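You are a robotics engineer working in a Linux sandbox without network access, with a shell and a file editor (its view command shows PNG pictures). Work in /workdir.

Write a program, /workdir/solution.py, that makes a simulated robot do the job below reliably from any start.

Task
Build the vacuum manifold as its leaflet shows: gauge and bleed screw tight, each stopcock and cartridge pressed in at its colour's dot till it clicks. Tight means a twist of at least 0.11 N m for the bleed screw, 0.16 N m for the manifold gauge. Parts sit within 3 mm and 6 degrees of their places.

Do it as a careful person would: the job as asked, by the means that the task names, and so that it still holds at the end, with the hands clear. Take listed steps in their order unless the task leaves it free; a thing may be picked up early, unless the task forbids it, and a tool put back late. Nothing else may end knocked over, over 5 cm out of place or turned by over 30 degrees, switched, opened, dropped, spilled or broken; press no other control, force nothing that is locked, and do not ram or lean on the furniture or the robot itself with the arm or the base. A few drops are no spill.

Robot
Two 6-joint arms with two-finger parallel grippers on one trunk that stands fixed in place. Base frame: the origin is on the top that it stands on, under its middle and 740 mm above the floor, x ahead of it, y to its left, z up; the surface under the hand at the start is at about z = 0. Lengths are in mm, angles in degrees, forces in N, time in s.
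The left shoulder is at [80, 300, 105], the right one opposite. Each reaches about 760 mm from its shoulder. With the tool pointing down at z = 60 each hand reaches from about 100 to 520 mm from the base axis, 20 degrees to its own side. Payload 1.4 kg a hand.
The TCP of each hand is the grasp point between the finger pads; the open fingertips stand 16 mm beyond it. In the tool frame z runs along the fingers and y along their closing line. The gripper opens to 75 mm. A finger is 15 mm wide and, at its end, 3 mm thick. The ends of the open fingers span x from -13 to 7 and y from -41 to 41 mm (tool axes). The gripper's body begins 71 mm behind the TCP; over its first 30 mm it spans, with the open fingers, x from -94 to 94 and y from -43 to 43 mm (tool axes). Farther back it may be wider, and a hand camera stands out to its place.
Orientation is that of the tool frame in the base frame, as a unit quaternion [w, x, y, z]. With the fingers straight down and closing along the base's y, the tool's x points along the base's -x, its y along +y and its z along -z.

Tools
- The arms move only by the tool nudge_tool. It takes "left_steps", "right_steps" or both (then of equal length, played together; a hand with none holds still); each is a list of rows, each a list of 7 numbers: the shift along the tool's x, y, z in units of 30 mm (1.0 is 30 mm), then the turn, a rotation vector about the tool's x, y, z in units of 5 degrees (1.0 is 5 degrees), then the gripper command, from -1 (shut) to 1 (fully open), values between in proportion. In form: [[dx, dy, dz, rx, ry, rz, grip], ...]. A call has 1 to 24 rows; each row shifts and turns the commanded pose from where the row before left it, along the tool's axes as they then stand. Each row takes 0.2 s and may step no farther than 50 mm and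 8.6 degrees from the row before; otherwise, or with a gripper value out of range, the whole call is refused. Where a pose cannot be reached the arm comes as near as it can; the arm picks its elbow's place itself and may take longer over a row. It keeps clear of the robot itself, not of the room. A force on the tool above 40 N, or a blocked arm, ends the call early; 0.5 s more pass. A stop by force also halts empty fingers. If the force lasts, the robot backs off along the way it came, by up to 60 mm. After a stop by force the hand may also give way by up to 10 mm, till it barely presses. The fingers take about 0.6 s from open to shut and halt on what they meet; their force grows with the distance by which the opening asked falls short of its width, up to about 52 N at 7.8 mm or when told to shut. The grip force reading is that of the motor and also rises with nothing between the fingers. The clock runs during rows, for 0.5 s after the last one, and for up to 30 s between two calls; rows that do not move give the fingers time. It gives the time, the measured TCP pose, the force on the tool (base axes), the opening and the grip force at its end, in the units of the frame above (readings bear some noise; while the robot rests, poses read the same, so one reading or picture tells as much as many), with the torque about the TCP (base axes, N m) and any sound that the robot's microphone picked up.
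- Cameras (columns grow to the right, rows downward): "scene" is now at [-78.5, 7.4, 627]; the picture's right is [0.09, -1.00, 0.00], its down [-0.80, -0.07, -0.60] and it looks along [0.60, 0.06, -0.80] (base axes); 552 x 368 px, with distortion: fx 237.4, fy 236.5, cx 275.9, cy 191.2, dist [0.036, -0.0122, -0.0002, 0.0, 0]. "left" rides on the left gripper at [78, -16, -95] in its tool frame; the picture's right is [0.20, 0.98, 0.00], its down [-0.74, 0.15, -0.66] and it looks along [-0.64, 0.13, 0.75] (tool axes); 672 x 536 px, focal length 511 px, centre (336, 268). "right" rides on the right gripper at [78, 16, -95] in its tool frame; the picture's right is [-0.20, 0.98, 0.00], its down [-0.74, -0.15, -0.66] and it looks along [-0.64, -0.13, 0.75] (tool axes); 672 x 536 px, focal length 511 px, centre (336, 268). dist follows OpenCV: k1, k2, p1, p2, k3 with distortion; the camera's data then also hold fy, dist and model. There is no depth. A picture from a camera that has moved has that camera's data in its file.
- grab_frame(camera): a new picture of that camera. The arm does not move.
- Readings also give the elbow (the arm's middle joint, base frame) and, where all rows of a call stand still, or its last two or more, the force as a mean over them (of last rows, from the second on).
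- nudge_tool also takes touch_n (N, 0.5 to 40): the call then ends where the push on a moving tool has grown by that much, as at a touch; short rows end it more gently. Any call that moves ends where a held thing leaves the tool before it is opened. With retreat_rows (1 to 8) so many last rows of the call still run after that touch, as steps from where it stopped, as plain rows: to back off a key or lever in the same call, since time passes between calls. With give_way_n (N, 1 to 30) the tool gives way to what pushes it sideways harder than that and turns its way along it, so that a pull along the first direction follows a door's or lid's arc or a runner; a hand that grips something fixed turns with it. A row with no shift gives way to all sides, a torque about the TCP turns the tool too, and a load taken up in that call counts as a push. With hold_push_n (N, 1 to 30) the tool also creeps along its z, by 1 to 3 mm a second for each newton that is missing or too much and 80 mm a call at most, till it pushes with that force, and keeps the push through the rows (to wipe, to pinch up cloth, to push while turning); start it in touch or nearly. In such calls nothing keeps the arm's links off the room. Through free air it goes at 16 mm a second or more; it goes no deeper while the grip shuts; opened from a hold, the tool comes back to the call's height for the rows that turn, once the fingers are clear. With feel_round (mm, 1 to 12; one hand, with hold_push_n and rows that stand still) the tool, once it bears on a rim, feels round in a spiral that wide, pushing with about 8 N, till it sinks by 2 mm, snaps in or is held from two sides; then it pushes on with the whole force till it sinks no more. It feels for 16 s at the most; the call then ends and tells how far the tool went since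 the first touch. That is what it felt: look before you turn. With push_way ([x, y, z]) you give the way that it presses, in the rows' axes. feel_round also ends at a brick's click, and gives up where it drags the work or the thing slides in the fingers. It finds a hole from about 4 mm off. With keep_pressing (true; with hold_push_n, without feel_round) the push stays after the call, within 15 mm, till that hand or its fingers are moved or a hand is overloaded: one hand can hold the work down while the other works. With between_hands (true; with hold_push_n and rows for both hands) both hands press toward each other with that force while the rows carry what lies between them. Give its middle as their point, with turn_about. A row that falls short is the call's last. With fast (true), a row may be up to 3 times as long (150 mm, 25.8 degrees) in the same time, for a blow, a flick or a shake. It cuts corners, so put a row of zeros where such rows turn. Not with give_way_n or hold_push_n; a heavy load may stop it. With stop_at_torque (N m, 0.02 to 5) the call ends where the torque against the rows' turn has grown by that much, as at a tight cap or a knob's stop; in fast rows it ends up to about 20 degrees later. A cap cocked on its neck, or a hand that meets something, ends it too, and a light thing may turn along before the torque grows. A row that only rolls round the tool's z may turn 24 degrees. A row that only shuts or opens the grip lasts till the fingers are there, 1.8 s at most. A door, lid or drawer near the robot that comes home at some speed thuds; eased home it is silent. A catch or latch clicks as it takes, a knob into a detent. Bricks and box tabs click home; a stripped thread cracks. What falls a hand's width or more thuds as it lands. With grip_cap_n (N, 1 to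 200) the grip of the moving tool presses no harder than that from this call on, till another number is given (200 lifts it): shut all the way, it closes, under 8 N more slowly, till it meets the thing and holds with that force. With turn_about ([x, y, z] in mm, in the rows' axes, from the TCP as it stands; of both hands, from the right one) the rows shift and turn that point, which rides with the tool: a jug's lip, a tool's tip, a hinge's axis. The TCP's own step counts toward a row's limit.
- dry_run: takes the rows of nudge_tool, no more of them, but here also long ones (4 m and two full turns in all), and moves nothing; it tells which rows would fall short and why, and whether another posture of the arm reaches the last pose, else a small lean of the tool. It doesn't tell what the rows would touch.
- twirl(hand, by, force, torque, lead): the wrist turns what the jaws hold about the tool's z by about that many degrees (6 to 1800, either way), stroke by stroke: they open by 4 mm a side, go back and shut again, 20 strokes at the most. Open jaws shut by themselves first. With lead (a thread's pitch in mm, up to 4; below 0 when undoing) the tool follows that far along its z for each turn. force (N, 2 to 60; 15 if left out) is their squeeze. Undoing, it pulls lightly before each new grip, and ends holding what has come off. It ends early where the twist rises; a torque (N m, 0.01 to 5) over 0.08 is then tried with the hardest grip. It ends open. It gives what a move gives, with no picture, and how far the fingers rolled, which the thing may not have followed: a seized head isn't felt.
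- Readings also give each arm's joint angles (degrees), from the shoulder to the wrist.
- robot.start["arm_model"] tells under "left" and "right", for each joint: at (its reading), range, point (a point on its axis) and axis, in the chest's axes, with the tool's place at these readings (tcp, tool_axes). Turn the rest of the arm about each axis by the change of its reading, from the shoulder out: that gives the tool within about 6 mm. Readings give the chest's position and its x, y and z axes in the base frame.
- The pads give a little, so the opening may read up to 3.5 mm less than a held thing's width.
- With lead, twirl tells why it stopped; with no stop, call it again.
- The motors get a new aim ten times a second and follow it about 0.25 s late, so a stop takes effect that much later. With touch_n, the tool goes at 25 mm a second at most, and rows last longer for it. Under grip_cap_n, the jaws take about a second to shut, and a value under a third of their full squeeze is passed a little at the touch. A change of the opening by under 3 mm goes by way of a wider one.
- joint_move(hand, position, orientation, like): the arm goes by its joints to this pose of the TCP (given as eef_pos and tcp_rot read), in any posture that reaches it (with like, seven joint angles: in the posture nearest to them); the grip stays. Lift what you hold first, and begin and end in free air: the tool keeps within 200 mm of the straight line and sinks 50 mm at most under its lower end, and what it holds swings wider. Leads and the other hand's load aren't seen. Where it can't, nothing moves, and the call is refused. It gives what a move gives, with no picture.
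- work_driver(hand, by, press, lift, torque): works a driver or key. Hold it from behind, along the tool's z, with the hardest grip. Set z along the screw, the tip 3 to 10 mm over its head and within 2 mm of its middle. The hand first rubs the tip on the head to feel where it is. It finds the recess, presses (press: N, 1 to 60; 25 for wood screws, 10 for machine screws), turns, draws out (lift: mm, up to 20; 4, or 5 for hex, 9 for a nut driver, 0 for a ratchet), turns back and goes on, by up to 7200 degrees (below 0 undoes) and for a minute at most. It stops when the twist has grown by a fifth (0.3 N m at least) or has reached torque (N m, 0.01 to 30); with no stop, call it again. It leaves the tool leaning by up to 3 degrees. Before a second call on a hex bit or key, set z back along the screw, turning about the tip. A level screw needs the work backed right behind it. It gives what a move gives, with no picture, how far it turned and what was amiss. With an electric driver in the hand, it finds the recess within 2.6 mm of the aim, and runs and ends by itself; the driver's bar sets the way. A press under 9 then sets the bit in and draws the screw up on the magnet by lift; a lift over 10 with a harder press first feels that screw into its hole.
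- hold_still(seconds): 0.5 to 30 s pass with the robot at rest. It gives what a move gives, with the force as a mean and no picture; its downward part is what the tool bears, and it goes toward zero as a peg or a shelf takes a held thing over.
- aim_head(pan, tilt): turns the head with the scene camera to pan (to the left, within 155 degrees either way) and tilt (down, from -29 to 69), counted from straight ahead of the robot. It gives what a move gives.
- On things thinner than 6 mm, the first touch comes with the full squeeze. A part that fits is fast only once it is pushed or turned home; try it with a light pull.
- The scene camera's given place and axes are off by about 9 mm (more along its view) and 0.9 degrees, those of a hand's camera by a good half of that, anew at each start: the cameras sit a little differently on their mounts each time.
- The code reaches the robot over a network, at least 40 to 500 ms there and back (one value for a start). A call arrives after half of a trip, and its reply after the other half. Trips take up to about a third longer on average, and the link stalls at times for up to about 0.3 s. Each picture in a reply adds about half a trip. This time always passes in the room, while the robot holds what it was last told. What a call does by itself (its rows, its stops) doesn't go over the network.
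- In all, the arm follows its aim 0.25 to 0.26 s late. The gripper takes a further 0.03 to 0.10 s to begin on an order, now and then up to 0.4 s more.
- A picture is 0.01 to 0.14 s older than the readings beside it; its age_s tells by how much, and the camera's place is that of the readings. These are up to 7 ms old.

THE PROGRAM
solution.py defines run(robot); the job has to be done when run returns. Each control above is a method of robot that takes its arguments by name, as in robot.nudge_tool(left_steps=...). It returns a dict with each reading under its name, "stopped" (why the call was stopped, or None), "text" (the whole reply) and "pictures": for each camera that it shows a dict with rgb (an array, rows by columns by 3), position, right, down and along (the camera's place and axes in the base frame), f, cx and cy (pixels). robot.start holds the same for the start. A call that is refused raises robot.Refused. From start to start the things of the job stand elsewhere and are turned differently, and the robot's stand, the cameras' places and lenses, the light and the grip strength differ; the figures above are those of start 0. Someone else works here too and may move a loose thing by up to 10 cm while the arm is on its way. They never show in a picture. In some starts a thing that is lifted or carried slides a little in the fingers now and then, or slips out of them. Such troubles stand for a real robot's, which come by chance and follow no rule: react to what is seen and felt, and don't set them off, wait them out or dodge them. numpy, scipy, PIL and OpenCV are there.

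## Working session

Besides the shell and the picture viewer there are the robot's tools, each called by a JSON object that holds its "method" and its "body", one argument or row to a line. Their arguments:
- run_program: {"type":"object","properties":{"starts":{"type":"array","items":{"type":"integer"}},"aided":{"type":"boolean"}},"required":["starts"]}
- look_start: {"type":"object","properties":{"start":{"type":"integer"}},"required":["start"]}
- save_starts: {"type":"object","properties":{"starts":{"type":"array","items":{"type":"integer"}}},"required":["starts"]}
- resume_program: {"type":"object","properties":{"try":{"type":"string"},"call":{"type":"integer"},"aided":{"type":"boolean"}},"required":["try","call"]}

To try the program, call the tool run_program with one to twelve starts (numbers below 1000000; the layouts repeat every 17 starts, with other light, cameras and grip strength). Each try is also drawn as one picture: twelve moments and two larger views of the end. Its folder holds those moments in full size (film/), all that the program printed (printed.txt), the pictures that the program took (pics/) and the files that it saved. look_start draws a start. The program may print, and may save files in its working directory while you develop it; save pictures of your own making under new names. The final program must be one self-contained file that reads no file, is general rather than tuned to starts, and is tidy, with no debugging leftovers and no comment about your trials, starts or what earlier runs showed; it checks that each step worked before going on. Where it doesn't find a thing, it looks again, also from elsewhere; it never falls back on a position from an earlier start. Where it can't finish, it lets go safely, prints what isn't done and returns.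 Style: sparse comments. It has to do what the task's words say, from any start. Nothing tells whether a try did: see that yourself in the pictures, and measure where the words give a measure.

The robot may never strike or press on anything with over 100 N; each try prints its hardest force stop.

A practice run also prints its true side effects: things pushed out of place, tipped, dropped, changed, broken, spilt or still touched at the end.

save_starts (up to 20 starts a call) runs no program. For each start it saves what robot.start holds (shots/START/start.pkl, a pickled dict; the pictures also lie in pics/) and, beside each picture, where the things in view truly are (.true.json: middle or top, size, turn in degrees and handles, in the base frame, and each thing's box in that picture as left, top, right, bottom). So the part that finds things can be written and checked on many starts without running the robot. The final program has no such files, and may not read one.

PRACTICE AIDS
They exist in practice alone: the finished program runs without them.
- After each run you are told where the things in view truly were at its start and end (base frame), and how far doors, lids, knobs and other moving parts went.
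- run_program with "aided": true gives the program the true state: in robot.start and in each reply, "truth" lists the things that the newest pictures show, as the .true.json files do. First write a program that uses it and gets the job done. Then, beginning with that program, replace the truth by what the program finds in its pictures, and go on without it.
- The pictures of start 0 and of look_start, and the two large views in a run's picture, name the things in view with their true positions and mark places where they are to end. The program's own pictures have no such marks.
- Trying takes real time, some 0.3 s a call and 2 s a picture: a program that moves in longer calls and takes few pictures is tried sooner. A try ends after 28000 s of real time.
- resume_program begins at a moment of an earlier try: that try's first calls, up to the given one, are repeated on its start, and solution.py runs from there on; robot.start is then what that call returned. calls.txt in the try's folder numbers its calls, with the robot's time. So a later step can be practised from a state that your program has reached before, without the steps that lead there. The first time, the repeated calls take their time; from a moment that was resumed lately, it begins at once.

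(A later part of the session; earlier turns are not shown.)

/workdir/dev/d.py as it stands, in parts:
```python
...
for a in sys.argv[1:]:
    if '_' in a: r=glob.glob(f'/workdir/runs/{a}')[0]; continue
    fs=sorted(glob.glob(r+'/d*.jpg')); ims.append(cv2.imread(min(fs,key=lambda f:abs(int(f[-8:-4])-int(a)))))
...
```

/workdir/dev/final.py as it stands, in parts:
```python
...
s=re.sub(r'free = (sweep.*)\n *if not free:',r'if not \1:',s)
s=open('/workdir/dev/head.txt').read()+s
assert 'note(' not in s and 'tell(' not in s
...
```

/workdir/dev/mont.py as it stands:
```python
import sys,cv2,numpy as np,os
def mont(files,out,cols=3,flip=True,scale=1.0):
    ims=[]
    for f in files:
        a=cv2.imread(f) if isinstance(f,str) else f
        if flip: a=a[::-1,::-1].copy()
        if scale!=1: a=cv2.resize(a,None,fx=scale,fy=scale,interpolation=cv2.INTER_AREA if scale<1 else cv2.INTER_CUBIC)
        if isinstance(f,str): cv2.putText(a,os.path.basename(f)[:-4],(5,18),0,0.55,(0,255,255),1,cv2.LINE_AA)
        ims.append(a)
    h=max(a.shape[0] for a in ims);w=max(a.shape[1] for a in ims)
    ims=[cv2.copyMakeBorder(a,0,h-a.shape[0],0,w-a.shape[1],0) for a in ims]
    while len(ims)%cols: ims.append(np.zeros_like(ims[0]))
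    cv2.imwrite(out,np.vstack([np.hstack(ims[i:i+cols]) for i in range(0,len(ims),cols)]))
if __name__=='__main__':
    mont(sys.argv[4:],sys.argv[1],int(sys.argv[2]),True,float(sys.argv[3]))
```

{"method": "run_program", "body": {
  "starts": [112,113,114,115,116,117,118,119,120,121,122,123],
  "aided": false
}}

```text
start 112: the program ran to its end; ended at 1218 s after 552 calls; force stops 0; side effects: none; picture: runs/028_start112/film.png
truly, at the start (base frame, mm): manifold base middle [253.0, 30.0, 9.0], turned -88.0 degrees; vial insert middle [139.0, -48.0, 9.0], turned -80.0 degrees; amber vial middle [275.0, 324.0, 32.0], turned -53.0 degrees; amber vial middle [306.0, 283.0, 32.0], turned -53.0 degrees; amber vial middle [313.0, 353.0, 32.0], turned -53.0 degrees; amber vial middle [344.0, 312.0, 32.0], turned -53.0 degrees; manifold chamber middle [459.0, -77.0, 37.0], turned -90.0 degrees; manifold lid middle [361.0, 33.0, 9.0], turned -92.0 degrees; bleed screw middle [224.0, 285.0, 26.0], turned -53.0 degrees; manifold gauge middle [256.0, 244.0, 33.0], turned -53.0 degrees; red stopcock middle [312.0, -174.0, 31.0], turned -105.0 degrees; yellow stopcock middle [227.0, -151.0, 31.0], turned -105.0 degrees; green stopcock middle [354.0, -185.0, 31.0], turned -105.0 degrees; blue stopcock middle [269.0, -162.0, 31.0], turned -105.0 degrees; red cartridge middle [261.0, -210.0, 40.0], turned -105.0 degrees; yellow cartridge middle [347.0, -232.0, 40.0], turned -105.0 degrees
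truly, at the end (base frame, mm): manifold base middle [253.0, 30.0, 9.0], turned -88.0 degrees; vial insert middle [252.0, 75.0, 20.0], turned -88.0 degrees; manifold chamber middle [253.0, 31.0, 48.0], turned -89.0 degrees; manifold lid middle [253.0, 42.0, 90.0], turned -89.0 degrees; bleed screw middle [254.0, -8.0, 101.0], turned -59.0 degrees; manifold gauge middle [256.0, 244.0, 34.0], turned -53.0 degrees; red stopcock middle [312.0, -174.0, 31.0], turned -105.0 degrees; yellow stopcock middle [227.0, -151.0, 31.0], turned -105.0 degrees; green stopcock middle [354.0, -185.0, 31.0], turned -105.0 degrees; blue stopcock middle [269.0, -162.0, 31.0], turned -105.0 degrees; red cartridge middle [261.0, -210.0, 40.0], turned -105.0 degrees; yellow cartridge middle [347.0, -232.0, 40.0], turned -105.0 degrees; green cartridge middle [219.0, -199.0, 40.0], turned -105.0 degrees; blue cartridge middle [304.0, -221.0, 40.0], turned -105.0 degrees; vial stand middle [284.0, 298.0, 11.0], turned -53.0 degrees; cartridge stand middle [289.0, -192.0, 14.0], turned -105.0 degrees
the chamber has been moved by 67 mm
the way to the chamber has changed; trying again
the screw is not tight; trying again
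the screw is not tight; trying again
the screw is not tight; trying again
the screw is not tight; trying again
the screw is not tight; trying again
the screw is not tight; trying again
the screw is not tight; trying again
the screw is not tight; trying again
the screw is not tight; trying again
the screw is not tight; trying again
the screw could not be fitted. Not done: screw, gauge, red stopcock, yellow stopcock, green stopcock, blue stopcock, red cartridge, yellow cartridge, green cartridge, blue cartridge

start 113: the program ran to its end; ended at 1365 s after 618 calls; force stops 0; side effects: none; picture: runs/028_start113/film.png
truly, at the start (base frame, mm): manifold base middle [268.0, 9.0, 9.0], turned -88.0 degrees; vial insert middle [122.0, 12.0, 9.0], turned -107.0 degrees; amber vial middle [370.0, 277.0, 32.0], turned -120.0 degrees; amber vial middle [344.0, 232.0, 32.0], turned -120.0 degrees; amber vial middle [411.0, 253.0, 32.0], turned -120.0 degrees; amber vial middle [385.0, 208.0, 32.0], turned -120.0 degrees; manifold chamber middle [444.0, -83.0, 37.0], turned -93.0 degrees; manifold lid middle [362.0, 20.0, 9.0], turned -90.0 degrees; bleed screw middle [314.0, 309.0, 26.0], turned -120.0 degrees; manifold gauge middle [288.0, 264.0, 33.0], turned -120.0 degrees; red stopcock middle [318.0, -185.0, 31.0], turned -88.0 degrees; yellow stopcock middle [230.0, -188.0, 31.0], turned -88.0 degrees; green stopcock middle [362.0, -183.0, 31.0], turned -88.0 degrees; blue stopcock middle [274.0, -186.0, 31.0], turned -88.0 degrees; red cartridge middle [281.0, -234.0, 40.0], turned -88.0 degrees; yellow cartridge middle [368.0, -230.0, 40.0], turned -88.0 degrees
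truly, at the end (base frame, mm): manifold base middle [268.0, 9.0, 9.0], turned -88.0 degrees; vial insert middle [267.0, 54.0, 20.0], turned -89.0 degrees; manifold chamber middle [268.0, 9.0, 48.0], turned -89.0 degrees; manifold lid middle [268.0, 9.0, 87.0], turned -88.0 degrees; bleed screw middle [269.0, -40.0, 99.0], turned 141.0 degrees; manifold gauge middle [271.0, -89.0, 107.0], turned -179.0 degrees; red stopcock middle [261.0, 108.0, 98.0], turned -88.0 degrees; yellow stopcock middle [262.0, 72.0, 98.0], turned -89.0 degrees; green stopcock middle [263.0, 36.0, 98.0], turned -89.0 degrees; blue stopcock middle [264.0, 0.0, 98.0], turned -88.0 degrees; red cartridge middle [265.0, 108.0, 148.0], turned -28.0 degrees; yellow cartridge middle [266.0, 72.0, 148.0], turned -29.0 degrees; green cartridge middle [267.0, 36.0, 148.0], turned 12.0 degrees; blue cartridge middle [268.0, 0.0, 148.0], turned -18.0 degrees; vial stand middle [350.0, 259.0, 11.0], turned -120.0 degrees; cartridge stand middle [302.0, -209.0, 14.0], turned -88.0 degrees
The manifold is built.

start 114: the program ran to its end; ended at 1294 s after 615 calls; force stops 0; side effects: none; picture: runs/028_start114/film.png
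truly, at the start (base frame, mm): manifold base middle [297.0, -34.0, 9.0], turned -90.0 degrees; vial insert middle [191.0, 19.0, 9.0], turned -106.0 degrees; amber vial middle [410.0, 227.0, 32.0], turned -118.0 degrees; amber vial middle [386.0, 181.0, 32.0], turned -118.0 degrees; amber vial middle [452.0, 205.0, 32.0], turned -118.0 degrees; amber vial middle [428.0, 159.0, 32.0], turned -118.0 degrees; manifold chamber middle [515.0, -19.0, 37.0], turned -82.0 degrees; manifold lid middle [412.0, -13.0, 9.0], turned -96.0 degrees; bleed screw middle [353.0, 257.0, 26.0], turned -118.0 degrees; manifold gauge middle [329.0, 211.0, 33.0], turned -118.0 degrees; red stopcock middle [342.0, -275.0, 31.0], turned -102.0 degrees; yellow stopcock middle [256.0, -256.0, 31.0], turned -102.0 degrees; green stopcock middle [385.0, -284.0, 31.0], turned -102.0 degrees; blue stopcock middle [299.0, -266.0, 31.0], turned -102.0 degrees; red cartridge middle [293.0, -313.0, 40.0], turned -102.0 degrees; yellow cartridge middle [379.0, -332.0, 40.0], turned -102.0 degrees
truly, at the end (base frame, mm): manifold base middle [297.0, -34.0, 9.0], turned -90.0 degrees; vial insert middle [298.0, 11.0, 20.0], turned -90.0 degrees; amber vial middle [297.0, -7.0, 39.0], turned 169.0 degrees; amber vial middle [297.0, -43.0, 39.0], turned -160.0 degrees; amber vial middle [297.0, 64.0, 39.0], turned 150.0 degrees; amber vial middle [298.0, 28.0, 39.0], turned 180.0 degrees; manifold chamber middle [297.0, -34.0, 48.0], turned -90.0 degrees; manifold lid middle [297.0, -33.0, 87.0], turned -91.0 degrees; bleed screw middle [296.0, -82.0, 99.0], turned 138.0 degrees; manifold gauge middle [296.0, -131.0, 107.0], turned -160.0 degrees; red stopcock middle [294.0, 66.0, 98.0], turned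 -90.0 degrees; yellow stopcock middle [293.0, 30.0, 98.0], turned -90.0 degrees; green stopcock middle [293.0, -6.0, 98.0], turned -90.0 degrees; blue stopcock middle [292.0, -42.0, 98.0], turned -91.0 degrees; red cartridge middle [298.0, 66.0, 148.0], turned -29.0 degrees; yellow cartridge middle [298.0, 30.0, 148.0], turned 0.0 degrees
The manifold is built.

start 115: the program ran to its end; ended at 1279 s after 616 calls; force stops 0; side effects: none; picture: runs/028_start115/film.png
truly, at the start (base frame, mm): manifold base middle [260.0, 33.0, 9.0], turned -85.0 degrees; vial insert middle [168.0, 56.0, 9.0], turned -87.0 degrees; amber vial middle [330.0, 267.0, 32.0], turned -96.0 degrees; amber vial middle [325.0, 215.0, 32.0], turned -96.0 degrees; amber vial middle [378.0, 262.0, 32.0], turned -96.0 degrees; amber vial middle [373.0, 210.0, 32.0], turned -96.0 degrees; manifold chamber middle [473.0, 59.0, 37.0], turned -94.0 degrees; manifold lid middle [369.0, 35.0, 9.0], turned -91.0 degrees; bleed screw middle [267.0, 273.0, 26.0], turned -96.0 degrees; manifold gauge middle [261.0, 221.0, 33.0], turned -96.0 degrees; red stopcock middle [267.0, -205.0, 31.0], turned -129.0 degrees; yellow stopcock middle [199.0, -149.0, 31.0], turned -129.0 degrees; green stopcock middle [301.0, -232.0, 31.0], turned -129.0 degrees; blue stopcock middle [233.0, -177.0, 31.0], turned -129.0 degrees; red cartridge middle [206.0, -217.0, 40.0], turned -129.0 degrees; yellow cartridge middle [274.0, -272.0, 40.0], turned -129.0 degrees
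truly, at the end (base frame, mm): manifold base middle [260.0, 33.0, 9.0], turned -85.0 degrees; vial insert middle [257.0, 79.0, 20.0], turned -85.0 degrees; amber vial middle [257.0, 60.0, 39.0], turned -176.0 degrees; amber vial middle [260.0, 25.0, 39.0], turned -145.0 degrees; amber vial middle [252.0, 133.0, 39.0], turned -176.0 degrees; amber vial middle [256.0, 96.0, 39.0], turned -156.0 degrees; manifold chamber middle [260.0, 33.0, 48.0], turned -86.0 degrees; manifold lid middle [260.0, 33.0, 87.0], turned -86.0 degrees; bleed screw middle [263.0, -16.0, 99.0], turned 155.0 degrees; manifold gauge middle [267.0, -65.0, 107.0], turned -155.0 degrees; red stopcock middle [248.0, 131.0, 98.0], turned -85.0 degrees; yellow stopcock middle [250.0, 95.0, 98.0], turned -85.0 degrees; green stopcock middle [253.0, 59.0, 98.0], turned -86.0 degrees; blue stopcock middle [256.0, 24.0, 98.0], turned -86.0 degrees; red cartridge middle [252.0, 132.0, 148.0], turned -5.0 degrees; yellow cartridge middle [255.0, 96.0, 148.0], turned -25.0 degrees
The manifold is built.

start 116: the program ran to its end; ended at 541 s after 297 calls; force stops 0; side effects: none; picture: runs/028_start116/film.png
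truly, at the start (base frame, mm): manifold base middle [303.0, -18.0, 9.0], turned -89.0 degrees; vial insert middle [192.0, -106.0, 9.0], turned -88.0 degrees; amber vial middle [277.0, 264.0, 32.0], turned -56.0 degrees; amber vial middle [306.0, 221.0, 32.0], turned -56.0 degrees; amber vial middle [317.0, 291.0, 32.0], turned -56.0 degrees; amber vial middle [346.0, 247.0, 32.0], turned -56.0 degrees; manifold chamber middle [510.0, 6.0, 37.0], turned -88.0 degrees; manifold lid middle [427.0, -51.0, 9.0], turned -90.0 degrees; bleed screw middle [224.0, 228.0, 26.0], turned -56.0 degrees; manifold gauge middle [253.0, 185.0, 33.0], turned -56.0 degrees; red stopcock middle [350.0, -273.0, 31.0], turned -102.0 degrees; yellow stopcock middle [264.0, -254.0, 31.0], turned -102.0 degrees; green stopcock middle [393.0, -282.0, 31.0], turned -102.0 degrees; blue stopcock middle [307.0, -263.0, 31.0], turned -102.0 degrees; red cartridge middle [301.0, -311.0, 40.0], turned -102.0 degrees; yellow cartridge middle [387.0, -330.0, 40.0], turned -102.0 degrees
truly, at the end (base frame, mm): manifold base middle [303.0, -18.0, 9.0], turned -89.0 degrees; vial insert middle [303.0, 27.0, 20.0], turned -90.0 degrees; amber vial middle [302.0, 9.0, 39.0], turned -120.0 degrees; amber vial middle [302.0, -27.0, 39.0], turned -89.0 degrees; amber vial middle [302.0, 81.0, 39.0], turned -130.0 degrees; amber vial middle [303.0, 44.0, 39.0], turned -140.0 degrees; manifold chamber middle [148.0, -240.0, 37.0], turned -88.0 degrees; manifold lid middle [427.0, -51.0, 9.0], turned -90.0 degrees; bleed screw middle [224.0, 228.0, 26.0], turned -56.0 degrees; manifold gauge middle [253.0, 185.0, 34.0], turned -56.0 degrees; red stopcock middle [350.0, -273.0, 31.0], turned -102.0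 degrees; yellow stopcock middle [264.0, -254.0, 31.0], turned -102.0 degrees; green stopcock middle [393.0, -282.0, 31.0], turned -102.0 degrees; blue stopcock middle [307.0, -263.0, 31.0], turned -102.0 degrees; red cartridge middle [301.0, -311.0, 40.0], turned -102.0 degrees; yellow cartridge middle [387.0, -330.0, 40.0], turned -102.0 degrees
the left arm cannot reach [512.  13.  88.]; trying again
the left arm cannot reach [523.   9.  88.]; trying again
the chamber cannot be made out in the hand; trying again
the chamber cannot be made out in the hand; trying again
the left arm fell short; trying again
the left arm fell short; trying again
the left arm fell short; trying again
the left arm fell short; trying again
the left arm fell short; trying again
the left arm fell short; trying again
the chamber could not be fitted. Not done: chamber, lid, screw, gauge, red stopcock, yellow stopcock, green stopcock, blue stopcock, red cartridge, yellow cartridge, green cartridge, blue cartridge

start 117: the program ran to its end; ended at 1289 s after 606 calls; force stops 0; side effects: none; picture: runs/028_start117/film.png
truly, at the start (base frame, mm): manifold base middle [259.0, 24.0, 9.0], turned -90.0 degrees; vial insert middle [137.0, 26.0, 9.0], turned -107.0 degrees; amber vial middle [292.0, 283.0, 32.0], turned -98.0 degrees; amber vial middle [284.0, 231.0, 32.0], turned -98.0 degrees; amber vial middle [339.0, 276.0, 32.0], turned -98.0 degrees; amber vial middle [332.0, 225.0, 32.0], turned -98.0 degrees; manifold chamber middle [457.0, 30.0, 37.0], turned -96.0 degrees; manifold lid middle [354.0, 21.0, 9.0], turned -89.0 degrees; bleed screw middle [228.0, 292.0, 26.0], turned -98.0 degrees; manifold gauge middle [221.0, 240.0, 33.0], turned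 -98.0 degrees; red stopcock middle [284.0, -192.0, 31.0], turned -110.0 degrees; yellow stopcock middle [201.0, -162.0, 31.0], turned -110.0 degrees; green stopcock middle [325.0, -207.0, 31.0], turned -110.0 degrees; blue stopcock middle [242.0, -177.0, 31.0], turned -110.0 degrees; red cartridge middle [230.0, -224.0, 40.0], turned -110.0 degrees; yellow cartridge middle [313.0, -253.0, 40.0], turned -110.0 degrees
truly, at the end (base frame, mm): manifold base middle [259.0, 24.0, 9.0], turned -90.0 degrees; vial insert middle [260.0, 68.0, 20.0], turned -90.0 degrees; amber vial middle [259.0, 14.0, 39.0], turned -150.0 degrees; amber vial middle [259.0, 122.0, 39.0], turned 180.0 degrees; manifold chamber middle [259.0, 23.0, 48.0], turned -91.0 degrees; manifold lid middle [258.0, 23.0, 87.0], turned -91.0 degrees; bleed screw middle [258.0, -26.0, 99.0], turned 150.0 degrees; manifold gauge middle [257.0, -75.0, 107.0], turned 179.0 degrees; red stopcock middle [255.0, 122.0, 98.0], turned -88.0 degrees; yellow stopcock middle [254.0, 86.0, 98.0], turned -91.0 degrees; green stopcock middle [254.0, 50.0, 98.0], turned -90.0 degrees; blue stopcock middle [254.0, 14.0, 98.0], turned -90.0 degrees; red cartridge middle [259.0, 122.0, 148.0], turned -119.0 degrees; yellow cartridge middle [259.0, 86.0, 148.0], turned -31.0 degrees; green cartridge middle [259.0, 50.0, 148.0], turned -151.0 degrees; blue cartridge middle [258.0, 14.0, 148.0], turned -10.0 degrees
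The manifold is built.

start 118: the program ran to its end; ended at 1307 s after 633 calls; force stops 0; side effects: none; picture: runs/028_start118/film.png
truly, at the start (base frame, mm): manifold base middle [312.0, 27.0, 9.0], turned -88.0 degrees; vial insert middle [213.0, -32.0, 9.0], turned -90.0 degrees; amber vial middle [309.0, 302.0, 32.0], turned -121.0 degrees; amber vial middle [282.0, 257.0, 32.0], turned -121.0 degrees; amber vial middle [350.0, 278.0, 32.0], turned -121.0 degrees; amber vial middle [324.0, 233.0, 32.0], turned -121.0 degrees; manifold chamber middle [495.0, 78.0, 37.0], turned -91.0 degrees; manifold lid middle [413.0, 24.0, 9.0], turned -87.0 degrees; bleed screw middle [254.0, 334.0, 26.0], turned -121.0 degrees; manifold gauge middle [227.0, 290.0, 33.0], turned -121.0 degrees; red stopcock middle [282.0, -232.0, 31.0], turned -62.0 degrees; yellow stopcock middle [204.0, -274.0, 31.0], turned -62.0 degrees; green stopcock middle [320.0, -212.0, 31.0], turned -62.0 degrees; blue stopcock middle [243.0, -253.0, 31.0], turned -62.0 degrees; red cartridge middle [270.0, -293.0, 40.0], turned -62.0 degrees; yellow cartridge middle [347.0, -252.0, 40.0], turned -62.0 degrees
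truly, at the end (base frame, mm): manifold base middle [312.0, 27.0, 9.0], turned -88.0 degrees; vial insert middle [310.0, 73.0, 20.0], turned -88.0 degrees; amber vial middle [310.0, 55.0, 39.0], turned -178.0 degrees; amber vial middle [312.0, 19.0, 39.0], turned -148.0 degrees; amber vial middle [308.0, 127.0, 39.0], turned -48.0 degrees; amber vial middle [309.0, 90.0, 39.0], turned 172.0 degrees; manifold chamber middle [312.0, 28.0, 48.0], turned -88.0 degrees; manifold lid middle [312.0, 27.0, 87.0], turned -88.0 degrees; bleed screw middle [314.0, -22.0, 99.0], turned 152.0 degrees; manifold gauge middle [316.0, -71.0, 107.0], turned 132.0 degrees; red stopcock middle [304.0, 126.0, 98.0], turned -88.0 degrees; yellow stopcock middle [305.0, 90.0, 98.0], turned -87.0 degrees; green stopcock middle [307.0, 54.0, 98.0], turned -88.0 degrees; blue stopcock middle [308.0, 18.0, 98.0], turned -88.0 degrees; red cartridge middle [309.0, 126.0, 148.0], turned -48.0 degrees; yellow cartridge middle [310.0, 90.0, 148.0], turned 12.0 degrees
The manifold is built.

start 119: the program ran to its end; ended at 1364 s after 624 calls; force stops 0; side effects: none; picture: runs/028_start119/film.png
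truly, at the start (base frame, mm): manifold base middle [305.0, -50.0, 9.0], turned -85.0 degrees; vial insert middle [210.0, -82.0, 9.0], turned -96.0 degrees; amber vial middle [286.0, 241.0, 32.0], turned -87.0 degrees; amber vial middle [289.0, 189.0, 32.0], turned -87.0 degrees; amber vial middle [334.0, 244.0, 32.0], turned -87.0 degrees; amber vial middle [336.0, 192.0, 32.0], turned -87.0 degrees; manifold chamber middle [515.0, 83.0, 37.0], turned -86.0 degrees; manifold lid middle [428.0, 7.0, 9.0], turned -89.0 degrees; bleed screw middle [222.0, 238.0, 26.0], turned -87.0 degrees; manifold gauge middle [225.0, 186.0, 33.0], turned -87.0 degrees; red stopcock middle [375.0, -288.0, 31.0], turned -114.0 degrees; yellow stopcock middle [295.0, -251.0, 31.0], turned -114.0 degrees; green stopcock middle [415.0, -306.0, 31.0], turned -114.0 degrees; blue stopcock middle [335.0, -270.0, 31.0], turned -114.0 degrees; red cartridge middle [319.0, -315.0, 40.0], turned -114.0 degrees; yellow cartridge middle [399.0, -351.0, 40.0], turned -114.0 degrees
truly, at the end (base frame, mm): manifold base middle [305.0, -50.0, 9.0], turned -85.0 degrees; vial insert middle [302.0, -5.0, 20.0], turned -85.0 degrees; manifold chamber middle [305.0, -51.0, 48.0], turned -86.0 degrees; manifold lid middle [305.0, -50.0, 87.0], turned -86.0 degrees; bleed screw middle [309.0, -99.0, 99.0], turned -66.0 degrees; manifold gauge middle [312.0, -148.0, 107.0], turned -145.0 degrees; red stopcock middle [293.0, 48.0, 98.0], turned -85.0 degrees; yellow stopcock middle [296.0, 13.0, 98.0], turned -86.0 degrees; green stopcock middle [299.0, -23.0, 98.0], turned -85.0 degrees; blue stopcock middle [301.0, -59.0, 98.0], turned -86.0 degrees; red cartridge middle [298.0, 49.0, 148.0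], turned -55.0 degrees; yellow cartridge middle [301.0, 13.0, 148.0], turned -26.0 degrees; green cartridge middle [303.0, -23.0, 148.0], turned -15.0 degrees; blue cartridge middle [306.0, -59.0, 148.0], turned -25.0 degrees; cartridge stand middle [349.0, -302.0, 14.0], turned -114.0 degrees; vial stand middle [279.0, 215.0, 11.0], turned -87.0 degrees
The manifold is built.

start 120: the program ran to its end; ended at 1231 s after 616 calls; force stops 0; side effects: none; picture: runs/028_start120/film.png
truly, at the start (base frame, mm): manifold base middle [295.0, -52.0, 9.0], turned -91.0 degrees; vial insert middle [185.0, -59.0, 9.0], turned -79.0 degrees; amber vial middle [280.0, 239.0, 32.0], turned -126.0 degrees; amber vial middle [250.0, 197.0, 32.0], turned -126.0 degrees; amber vial middle [319.0, 211.0, 32.0], turned -126.0 degrees; amber vial middle [289.0, 169.0, 32.0], turned -126.0 degrees; manifold chamber middle [499.0, -116.0, 37.0], turned -91.0 degrees; manifold lid middle [395.0, -51.0, 9.0], turned -86.0 degrees; bleed screw middle [228.0, 276.0, 26.0], turned -126.0 degrees; manifold gauge middle [198.0, 234.0, 33.0], turned -126.0 degrees; red stopcock middle [345.0, -290.0, 31.0], turned -102.0 degrees; yellow stopcock middle [259.0, -271.0, 31.0], turned -102.0 degrees; green stopcock middle [387.0, -299.0, 31.0], turned -102.0 degrees; blue stopcock middle [302.0, -280.0, 31.0], turned -102.0 degrees; red cartridge middle [296.0, -328.0, 40.0], turned -102.0 degrees; yellow cartridge middle [382.0, -347.0, 40.0], turned -102.0 degrees
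truly, at the end (base frame, mm): manifold base middle [295.0, -52.0, 9.0], turned -91.0 degrees; vial insert middle [296.0, -7.0, 20.0], turned -91.0 degrees; manifold chamber middle [295.0, -53.0, 48.0], turned -91.0 degrees; manifold lid middle [294.0, -53.0, 87.0], turned -91.0 degrees; bleed screw middle [293.0, -102.0, 99.0], turned 138.0 degrees; manifold gauge middle [292.0, -151.0, 107.0], turned 119.0 degrees; red stopcock middle [291.0, 46.0, 98.0], turned -91.0 degrees; yellow stopcock middle [291.0, 10.0, 98.0], turned -91.0 degrees; green stopcock middle [290.0, -26.0, 98.0], turned -91.0 degrees; blue stopcock middle [289.0, -62.0, 98.0], turned -91.0 degrees; red cartridge middle [296.0, 46.0, 148.0], turned -51.0 degrees; yellow cartridge middle [295.0, 10.0, 148.0], turned -1.0 degrees; green cartridge middle [294.0, -26.0, 148.0], turned 30.0 degrees; blue cartridge middle [294.0, -62.0, 148.0], turned 0.0 degrees; cartridge stand middle [322.0, -309.0, 14.0], turned -102.0 degrees; vial stand middle [259.0, 222.0, 11.0], turned -126.0 degrees
The manifold is built.

start 121: the program ran to its end; ended at 1395 s after 638 calls; force stops 0; side effects: none; picture: runs/028_start121/film.png
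truly, at the start (base frame, mm): manifold base middle [260.0, 24.0, 9.0], turned -91.0 degrees; vial insert middle [159.0, -46.0, 9.0], turned -71.0 degrees; amber vial middle [302.0, 333.0, 32.0], turned -88.0 degrees; amber vial middle [304.0, 281.0, 32.0], turned -88.0 degrees; amber vial middle [350.0, 335.0, 32.0], turned -88.0 degrees; amber vial middle [352.0, 283.0, 32.0], turned -88.0 degrees; manifold chamber middle [460.0, 10.0, 37.0], turned -87.0 degrees; manifold lid middle [367.0, 80.0, 9.0], turned -85.0 degrees; bleed screw middle [238.0, 331.0, 26.0], turned -88.0 degrees; manifold gauge middle [240.0, 279.0, 33.0], turned -88.0 degrees; red stopcock middle [270.0, -219.0, 31.0], turned -110.0 degrees; yellow stopcock middle [187.0, -189.0, 31.0], turned -110.0 degrees; green stopcock middle [311.0, -234.0, 31.0], turned -110.0 degrees; blue stopcock middle [228.0, -204.0, 31.0], turned -110.0 degrees; red cartridge middle [216.0, -251.0, 40.0], turned -110.0 degrees; yellow cartridge middle [299.0, -281.0, 40.0], turned -110.0 degrees
truly, at the end (base frame, mm): manifold base middle [260.0, 24.0, 9.0], turned -91.0 degrees; vial insert middle [261.0, 68.0, 20.0], turned -91.0 degrees; amber vial middle [260.0, 50.0, 39.0], turned 179.0 degrees; amber vial middle [262.0, 122.0, 39.0], turned 179.0 degrees; amber vial middle [262.0, 86.0, 39.0], turned 179.0 degrees; manifold chamber middle [260.0, 23.0, 48.0], turned -91.0 degrees; manifold lid middle [261.0, 23.0, 87.0], turned -92.0 degrees; bleed screw middle [259.0, -26.0, 99.0], turned 149.0 degrees; manifold gauge middle [258.0, -75.0, 107.0], turned 179.0 degrees; red stopcock middle [259.0, 122.0, 98.0], turned -91.0 degrees; yellow stopcock middle [258.0, 86.0, 98.0], turned -92.0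 degrees; green stopcock middle [257.0, 50.0, 98.0], turned -92.0 degrees; blue stopcock middle [256.0, 14.0, 98.0], turned -91.0 degrees; red cartridge middle [263.0, 122.0, 148.0], turned -121.0 degrees; yellow cartridge middle [263.0, 86.0, 148.0], turned -31.0 degrees; green cartridge middle [261.0, 50.0, 148.0], turned -123.0 degrees
The manifold is built.

start 122: the program ran to its end; ended at 1418 s after 674 calls; force stops 0; side effects: none; picture: runs/028_start122/film.png
truly, at the start (base frame, mm): manifold base middle [297.0, 13.0, 9.0], turned -89.0 degrees; vial insert middle [170.0, -12.0, 9.0], turned -85.0 degrees; amber vial middle [330.0, 324.0, 32.0], turned -63.0 degrees; amber vial middle [354.0, 277.0, 32.0], turned -63.0 degrees; amber vial middle [373.0, 345.0, 32.0], turned -63.0 degrees; amber vial middle [397.0, 299.0, 32.0], turned -63.0 degrees; manifold chamber middle [504.0, 15.0, 37.0], turned -87.0 degrees; manifold lid middle [405.0, 11.0, 9.0], turned -98.0 degrees; bleed screw middle [273.0, 295.0, 26.0], turned -63.0 degrees; manifold gauge middle [297.0, 248.0, 33.0], turned -63.0 degrees; red stopcock middle [317.0, -232.0, 31.0], turned -75.0 degrees; yellow stopcock middle [232.0, -255.0, 31.0], turned -75.0 degrees; green stopcock middle [359.0, -221.0, 31.0], turned -75.0 degrees; blue stopcock middle [274.0, -244.0, 31.0], turned -75.0 degrees; red cartridge middle [291.0, -289.0, 40.0], turned -75.0 degrees; yellow cartridge middle [376.0, -266.0, 40.0], turned -75.0 degrees
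truly, at the end (base frame, mm): manifold base middle [297.0, 13.0, 9.0], turned -89.0 degrees; vial insert middle [297.0, 58.0, 20.0], turned -89.0 degrees; amber vial middle [298.0, 40.0, 39.0], turned -179.0 degrees; amber vial middle [298.0, 4.0, 39.0], turned -140.0 degrees; amber vial middle [296.0, 113.0, 39.0], turned -19.0 degrees; amber vial middle [297.0, 76.0, 39.0], turned -150.0 degrees; manifold chamber middle [297.0, 13.0, 48.0], turned -90.0 degrees; manifold lid middle [297.0, 12.0, 87.0], turned -90.0 degrees; bleed screw middle [297.0, -37.0, 99.0], turned -59.0 degrees; manifold gauge middle [297.0, -86.0, 107.0], turned -109.0 degrees; red stopcock middle [291.0, 111.0, 98.0], turned -89.0 degrees; yellow stopcock middle [292.0, 75.0, 98.0], turned -88.0 degrees; green stopcock middle [292.0, 39.0, 98.0], turned -89.0 degrees; blue stopcock middle [292.0, 3.0, 98.0], turned -89.0 degrees; red cartridge middle [296.0, 111.0, 148.0], turned -9.0 degrees; yellow cartridge middle [296.0, 75.0, 148.0], turned 2.0 degrees
the lid slipped out of the right hand; trying again
no grasp for the lid; trying again
The manifold is built.

start 123: the program ran to its end; ended at 3100 s after 1246 calls; force stops 0; side effects: none; picture: runs/028_start123/film.png
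truly, at the start (base frame, mm): manifold base middle [305.0, -53.0, 9.0], turned -87.0 degrees; vial insert middle [197.0, -2.0, 9.0], turned -93.0 degrees; amber vial middle [358.0, 229.0, 32.0], turned -85.0 degrees; amber vial middle [362.0, 177.0, 32.0], turned -85.0 degrees; amber vial middle [406.0, 232.0, 32.0], turned -85.0 degrees; amber vial middle [410.0, 181.0, 32.0], turned -85.0 degrees; manifold chamber middle [520.0, -112.0, 37.0], turned -93.0 degrees; manifold lid middle [412.0, -8.0, 9.0], turned -93.0 degrees; bleed screw middle [294.0, 223.0, 26.0], turned -85.0 degrees; manifold gauge middle [299.0, 172.0, 33.0], turned -85.0 degrees; red stopcock middle [331.0, -252.0, 31.0], turned -75.0 degrees; yellow stopcock middle [246.0, -275.0, 31.0], turned -75.0 degrees; green stopcock middle [373.0, -240.0, 31.0], turned -75.0 degrees; blue stopcock middle [288.0, -263.0, 31.0], turned -75.0 degrees; red cartridge middle [305.0, -309.0, 40.0], turned -75.0 degrees; yellow cartridge middle [390.0, -285.0, 40.0], turned -75.0 degrees
truly, at the end (base frame, mm): manifold base middle [305.0, -53.0, 9.0], turned -87.0 degrees; vial insert middle [302.0, -7.0, 20.0], turned -87.0 degrees; amber vial middle [303.0, -25.0, 39.0], turned -157.0 degrees; amber vial middle [305.0, -62.0, 39.0], turned -125.0 degrees; amber vial middle [299.0, 46.0, 39.0], turned -157.0 degrees; amber vial middle [302.0, 10.0, 39.0], turned -157.0 degrees; manifold chamber middle [305.0, -52.0, 48.0], turned -87.0 degrees; manifold lid middle [305.0, -52.0, 87.0], turned -87.0 degrees; bleed screw middle [307.0, -101.0, 99.0], turned -67.0 degrees; manifold gauge middle [315.0, -206.0, 26.0], turned 143.0 degrees; red stopcock middle [331.0, -252.0, 31.0], turned -75.0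 degrees; yellow stopcock middle [246.0, -275.0, 31.0], turned -75.0 degrees; green stopcock middle [373.0, -240.0, 31.0], turned -75.0 degrees; blue stopcock middle [288.0, -263.0, 31.0], turned -75.0 degrees; red cartridge middle [305.0, -309.0, 40.0], turned -75.0 degrees; yellow cartridge middle [390.0, -285.0, 40.0], turned -75.0 degrees
the gauge does not sit in its place yet; trying again
the gauge is nowhere to be seen
the gauge could not be fitted. Not done: gauge, red stopcock, yellow stopcock, green stopcock, blue stopcock, red cartridge, yellow cartridge, green cartridge, blue cartridge
```

```bash
cd /workdir; for s in 112 116 123; do ls runs/028_start$s/pics/*.png | wc -l; done; head -5 runs/028_start112/calls.txt | cut -c1-200; grep -n -E "stop_at_torque" runs/028_start112/calls.txt | cut -c1-140 | head -20; ls runs/028_start112/pics | grep png | tr '\n' ' ' | cut -c700-2600; echo; ls runs/028_start116/pics | grep png | tr '\n' ' ' | cut -c600-2600; echo;  ls runs/028_start123/pics | grep png | tr '\n' ' ' | cut -c900-2000; cat runs/028_start116/pics/$(ls runs/028_start116/pics | grep json | tail -1)
```

```text
126
78
287
1 0.2 s grab_frame
2 30.6 s grab_frame
3 31.2 s grab_frame
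4 34.3 s nudge_tool
5 35.2 s joint_move
left.png 204_left.png 208_left.png 212_left.png 215_left.png 225_left.png 226_scene.png 231_right.png 234_scene.png 235_scene.png 238_left.png 240_left.png 247_left.png 251_left.png 254_right.png 256_left.png 257_right.png 265_left.png 266_scene.png 271_right.png 273_right.png 278_right.png 282_right.png 286_left.png 288_right.png 289_left.png 297_right.png 298_scene.png 304_left.png 306_left.png 311_left.png 315_left.png 318_left.png 326_left.png 332_right.png 334_right.png 404_right.png 407_right.png 410_scene.png 413_right.png 415_right.png 427_right.png 431_scene.png 434_right.png 436_right.png 448_right.png 452_scene.png 455_right.png 457_right.png 469_right.png 473_scene.png 476_right.png 478_right.png 490_right.png 494_scene.png 497_right.png 499_right.png 511_right.png 515_scene.png 518_right.png 520_right.png 532_right.png 536_scene.png 539_right.png 541_right.png 553_right.png 557_scene.png 560_right.png 562_right.png 574_right.png 578_scene.png 581_right.png 583_right.png 595_right.png 

 161_left.png 172_left.png 173_scene.png 176_left.png 178_left.png 183_left.png 186_left.png 189_left.png 199_left.png 200_scene.png 203_left.png 205_left.png 208_scene.png 211_left.png 214_scene.png 217_left.png 219_left.png 223_left.png 227_left.png 229_scene.png 232_left.png 238_left.png 244_scene.png 247_scene.png 257_left.png 266_left.png 276_scene.png 285_scene.png 294_scene.png 303_scene.png 313_scene.png 318_left.png 320_left.png 

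 1134_left.png 1137_left.png 1140_left.png 1144_left.png 1147_left.png 1152_right.png 1155_right.png 1158_right.png 1163_left.png 1172_left.png 1177_right.png 1180_right.png 1185_right.png 1190_left.png 1193_left.png 1196_left.png 1199_left.png 1202_left.png 1206_left.png 1209_left.png 1212_left.png 1215_left.png 1218_left.png 1221_left.png 1224_left.png 1227_left.png 1230_left.png 1233_left.png 1236_left.png 1239_left.png 1242_left.png 1245_left.png 1248_left.png 1255_right.png 125_left.png 126_scene.png 1275_right.png 129_left.png 1300_right.png 1305_left.png 1308_left.png 1311_left.png 131_left.png 136_left.png 139_left.png 143_left.png 153_left.png 154_scene.png 157_left.png 159_left.png 168_left.png 171_left.png 175_left.png 187_left.png 188_scene.png 191_left.png 193_left.png 200_left.png 203_left.png 206_left.png 216_left.png 217_scene.png 222_right.png 224_right.png 231_right.png 234_right.png 237_left.png 239_right.png 240_left.png 250_right.png 251_scene.png 256_right.png 258_right.png 262_right.png 266_right.png 269_left.png 271_right.png 272_left.png 280_right.png 281_scen
{"position": [111.9, -110.1, 158.0], "right": [0.9525, 0.2729, -0.1356], "down": [0.2407, -0.4009, 0.8839], "along": [0.1868, -0.8746, -0.4475], "f": 510.7, "cx": 336.0, "cy": 268.0, "age_s": 0.028}
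```

View /workdir/runs/028_start116/film.png

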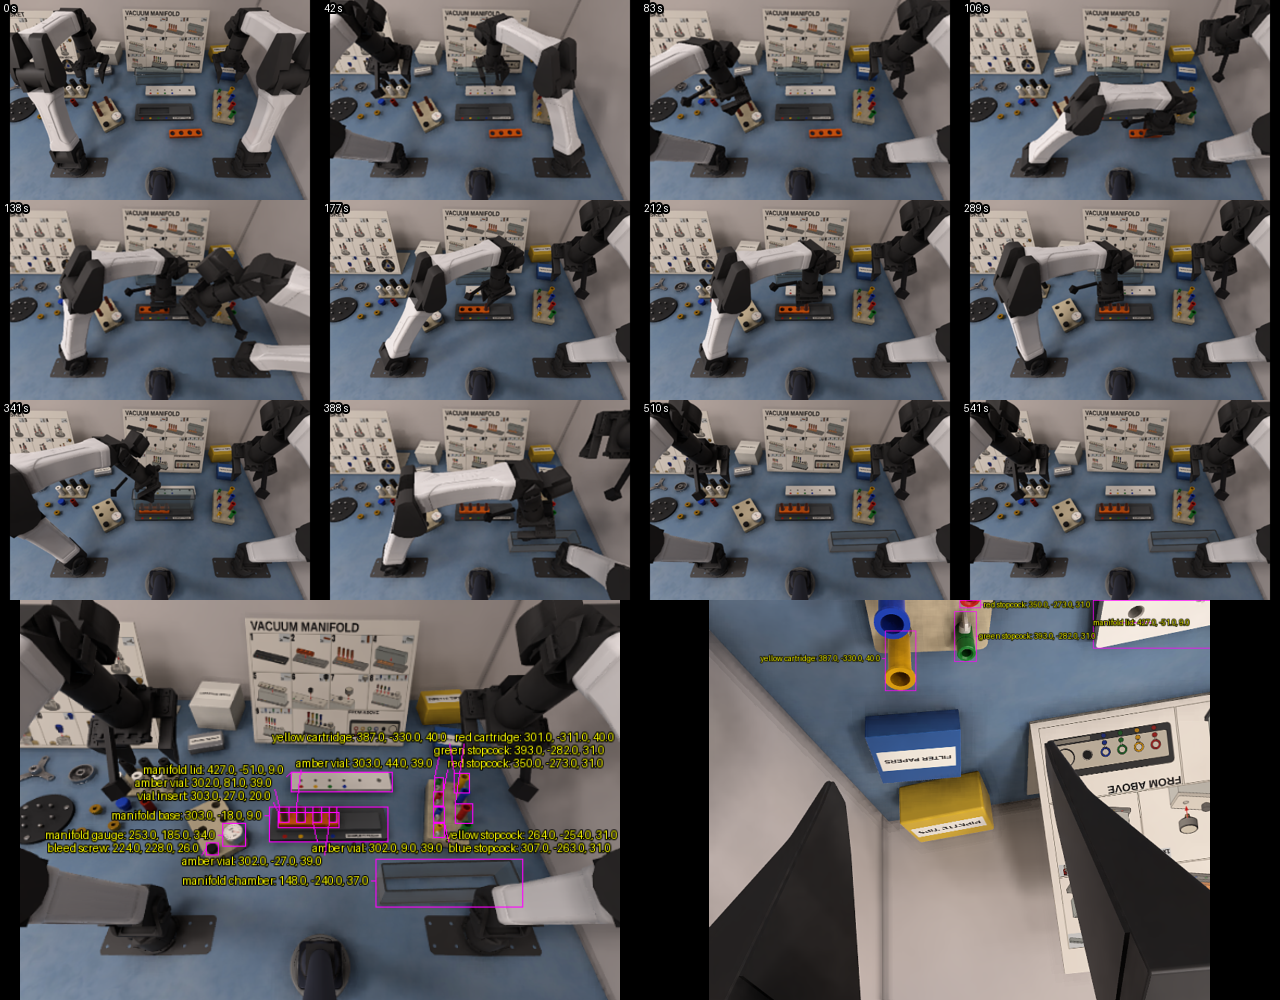

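```bash
cd /workdir && cat > dev/p.py <<'E'
import sys,glob; sys.path.insert(0,'/workdir/dev')
from mont import *
ims=[]; out=sys.argv[1]
for a in sys.argv[2:]:
    if '_' in a: r=f'/workdir/runs/{a}'; continue
    f=glob.glob(f'{r}/pics/{int(a):03d}_*.png')[0]; im=cv2.resize(cv2.imread(f),(672,536)); cv2.putText(im,f.split('/')[-1],(5,30),0,1,(0,255,255),2); ims.append(im)
mont(ims,f'/workdir/v/{out}.png',4 if len(ims)>6 else 3,False,.6 if len(ims)>6 else .8)
E
python dev/p.py a 028_start116 203 205 211 217 219 223 227 232; python dev/p.py b 028_start112 297 311 315 318 326 332 334 404; ls runs/028_start123/pics | grep png | sort -n | awk -F_ '$1>280 && $1<520' | tr '\n' ' '; sed -n 296,345p runs/028_start112/calls.txt | tr '\n' ';'
```

```text
281_scene.png 286_left.png 288_left.png 292_left.png 296_left.png 299_left.png 305_left.png 311_right.png 313_right.png 384_right.png 385_scene.png 390_left.png 392_left.png 396_left.png 401_left.png 404_left.png 413_left.png 416_left.png 421_left.png 424_scene.png 429_right.png 434_left.png 437_left.png 443_right.png 446_right.png 449_right.png 452_right.png 456_right.png 460_right.png 463_right.png 468_left.png 474_left.png 477_left.png 480_left.png 485_right.png 488_right.png 492_right.png 495_right.png 498_right.png 503_left.png 506_left.png 509_left.png 515_left.png 296 598.7 s nudge_tool;297 607.5 s nudge_tool;298 608.9 s nudge_tool;299 614.1 s nudge_tool;300 615.7 s nudge_tool;301 623.3 s nudge_tool;302 624.6 s nudge_tool;303 630.1 s nudge_tool;304 631.6 s nudge_tool;305 640.4 s nudge_tool;306 641.8 s nudge_tool;307 647.2 s nudge_tool;308 648.8 s nudge_tool;309 656.9 s nudge_tool;310 658.2 s nudge_tool;311 663.7 s nudge_tool;312 665.2 s nudge_tool;313 673.6 s nudge_tool;314 675.0 s nudge_tool;315 680.4 s nudge_tool;316 682.0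 s nudge_tool;317 690.4 s nudge_tool;318 691.8 s nudge_tool;319 697.2 s nudge_tool;320 698.9 s nudge_tool;321 707.7 s nudge_tool;322 709.1 s nudge_tool;323 714.5 s nudge_tool;324 716.1 s nudge_tool;325 724.9 s nudge_tool;326 726.3 s nudge_tool;327 731.7 s nudge_tool;328 733.3 s nudge_tool;329 740.9 s nudge_tool;330 742.2 s nudge_tool;331 747.7 s nudge_tool;332 749.3 s nudge_tool;333 759.4 s nudge_tool;334 760.8 s nudge_tool;335 766.2 s nudge_tool;336 767.8 s nudge_tool;337 777.0 s nudge_tool;338 778.4 s nudge_tool;339 783.9 s nudge_tool;340 785.4 s nudge_tool;341 792.2 s nudge_tool;342 793.7 s nudge_tool;343 799.2 s nudge_tool;344 800.8 s nudge_tool;345 806.8 s nudge_tool;
```

View /workdir/v/a.png

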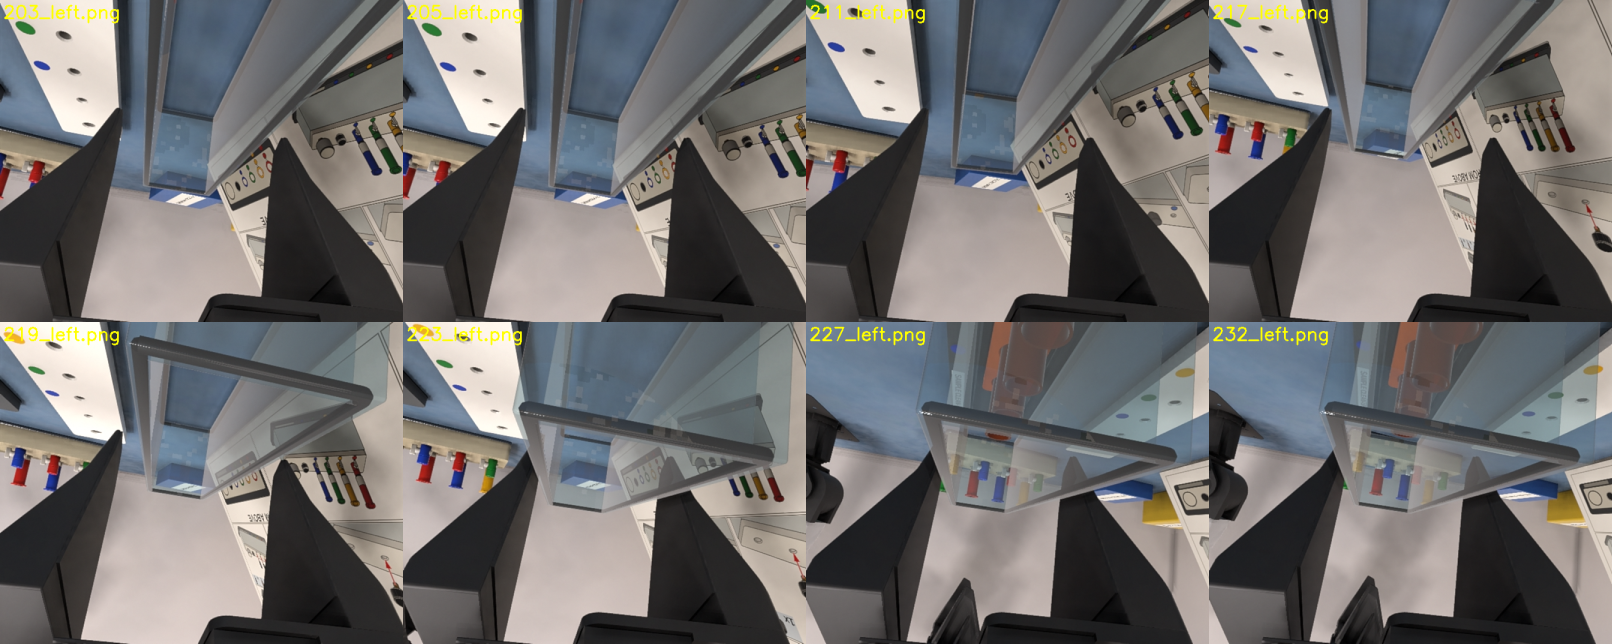

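View /workdir/v/b.png

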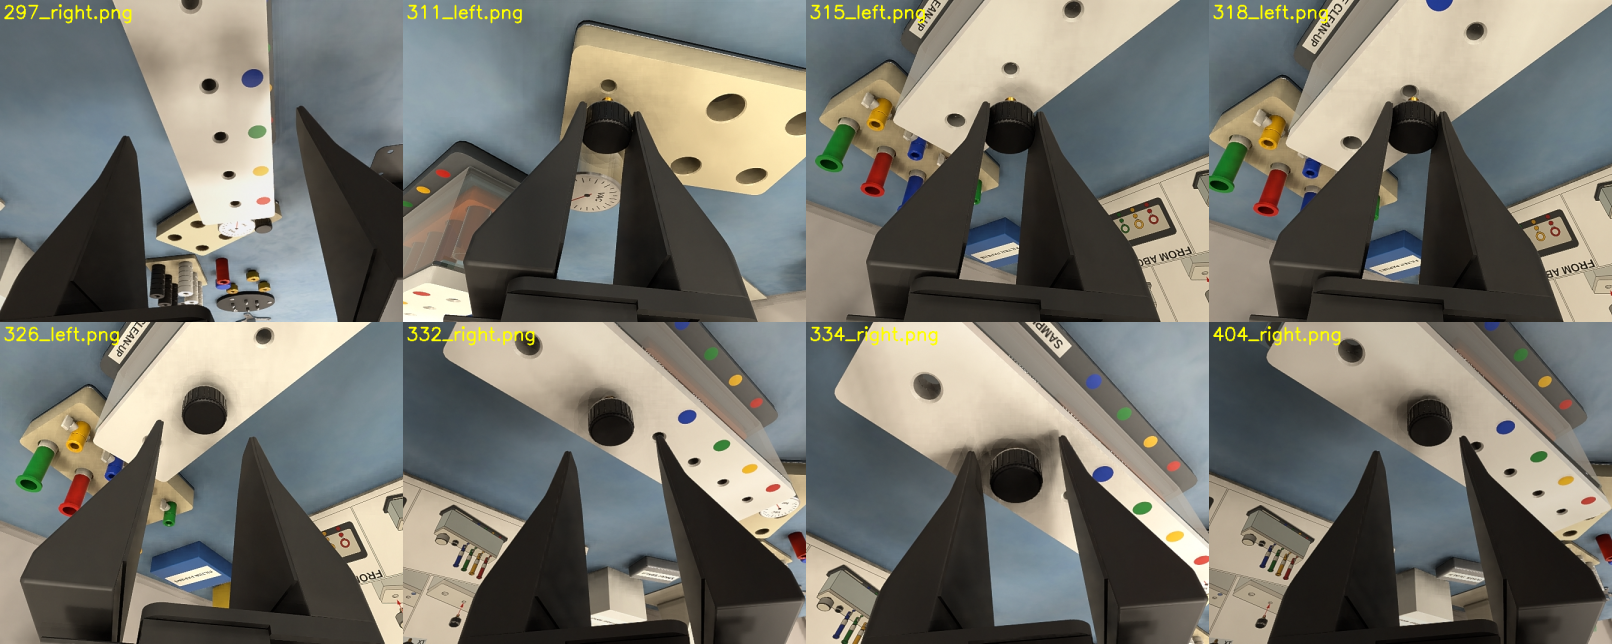

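```bash
cd /workdir && python dev/p.py a 028_start112 282 286 288 289 028_start123 396 401 404 413 416 421 429 434 437 443 446 449; grep -n "" runs/028_start112/calls.txt | sed -n 246,272p | cut -d: -f2 | tr '\n' ';'; sed -n 1,200p dev/harness.py | grep -n -A28 "^def run"
```

```text
246 499.3 s nudge_tool;247 500.7 s nudge_tool;248 501.7 s joint_move;249 501.9 s grab_frame;250 505.2 s nudge_tool;251 505.5 s grab_frame;252 506.2 s grab_frame;253 512.5 s nudge_tool;254 514.3 s nudge_tool;255 516.1 s nudge_tool;256 517.7 s nudge_tool;257 519.5 s nudge_tool;258 521.6 s nudge_tool;259 521.9 s grab_frame;260 522.6 s grab_frame;261 528.5 s nudge_tool;262 529.5 s joint_move;263 536.4 s nudge_tool;264 537.4 s nudge_tool;265 538.3 s joint_move;266 538.6 s grab_frame;267 541.0 s nudge_tool;268 541.3 s grab_frame;269 544.0 s nudge_tool;270 546.0 s nudge_tool;271 547.5 s nudge_tool;272 549.7 s nudge_tool;76:def run(robot):
77-    rob=DBG['rob']=Rob(robot); skip=None; job=None
78-    try:
79-        if RESUME:
80-            job,skip,rob.n=unpickle(open(RESUME,'rb'),rob); skip=FROM or skip
81-        else:
82-            job=Job(rob); job.survey()
83-        for step in LEAFLET:
84-            if skip and step.part!=skip: continue
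85-            skip=None
86-            checkpoint(job,step.part)
87-            if step.part==UNTIL: break
88-            job.do(step)
89-        else:
90-            for arm in job.world.arms: job.park(arm)
91-            print('all done')
92-    except Exception as e:
93-        note(traceback.format_exc()[-900:]); print('ENDED',repr(e))
94-        if job:
95-            for side in('scene','left','right'): rob.grab_frame(camera=side)
96-            checkpoint(job,'end')
97-    flush(); pickle.dump((rob.log,AIMS,FITLOG),open('log.pkl','wb'))
```

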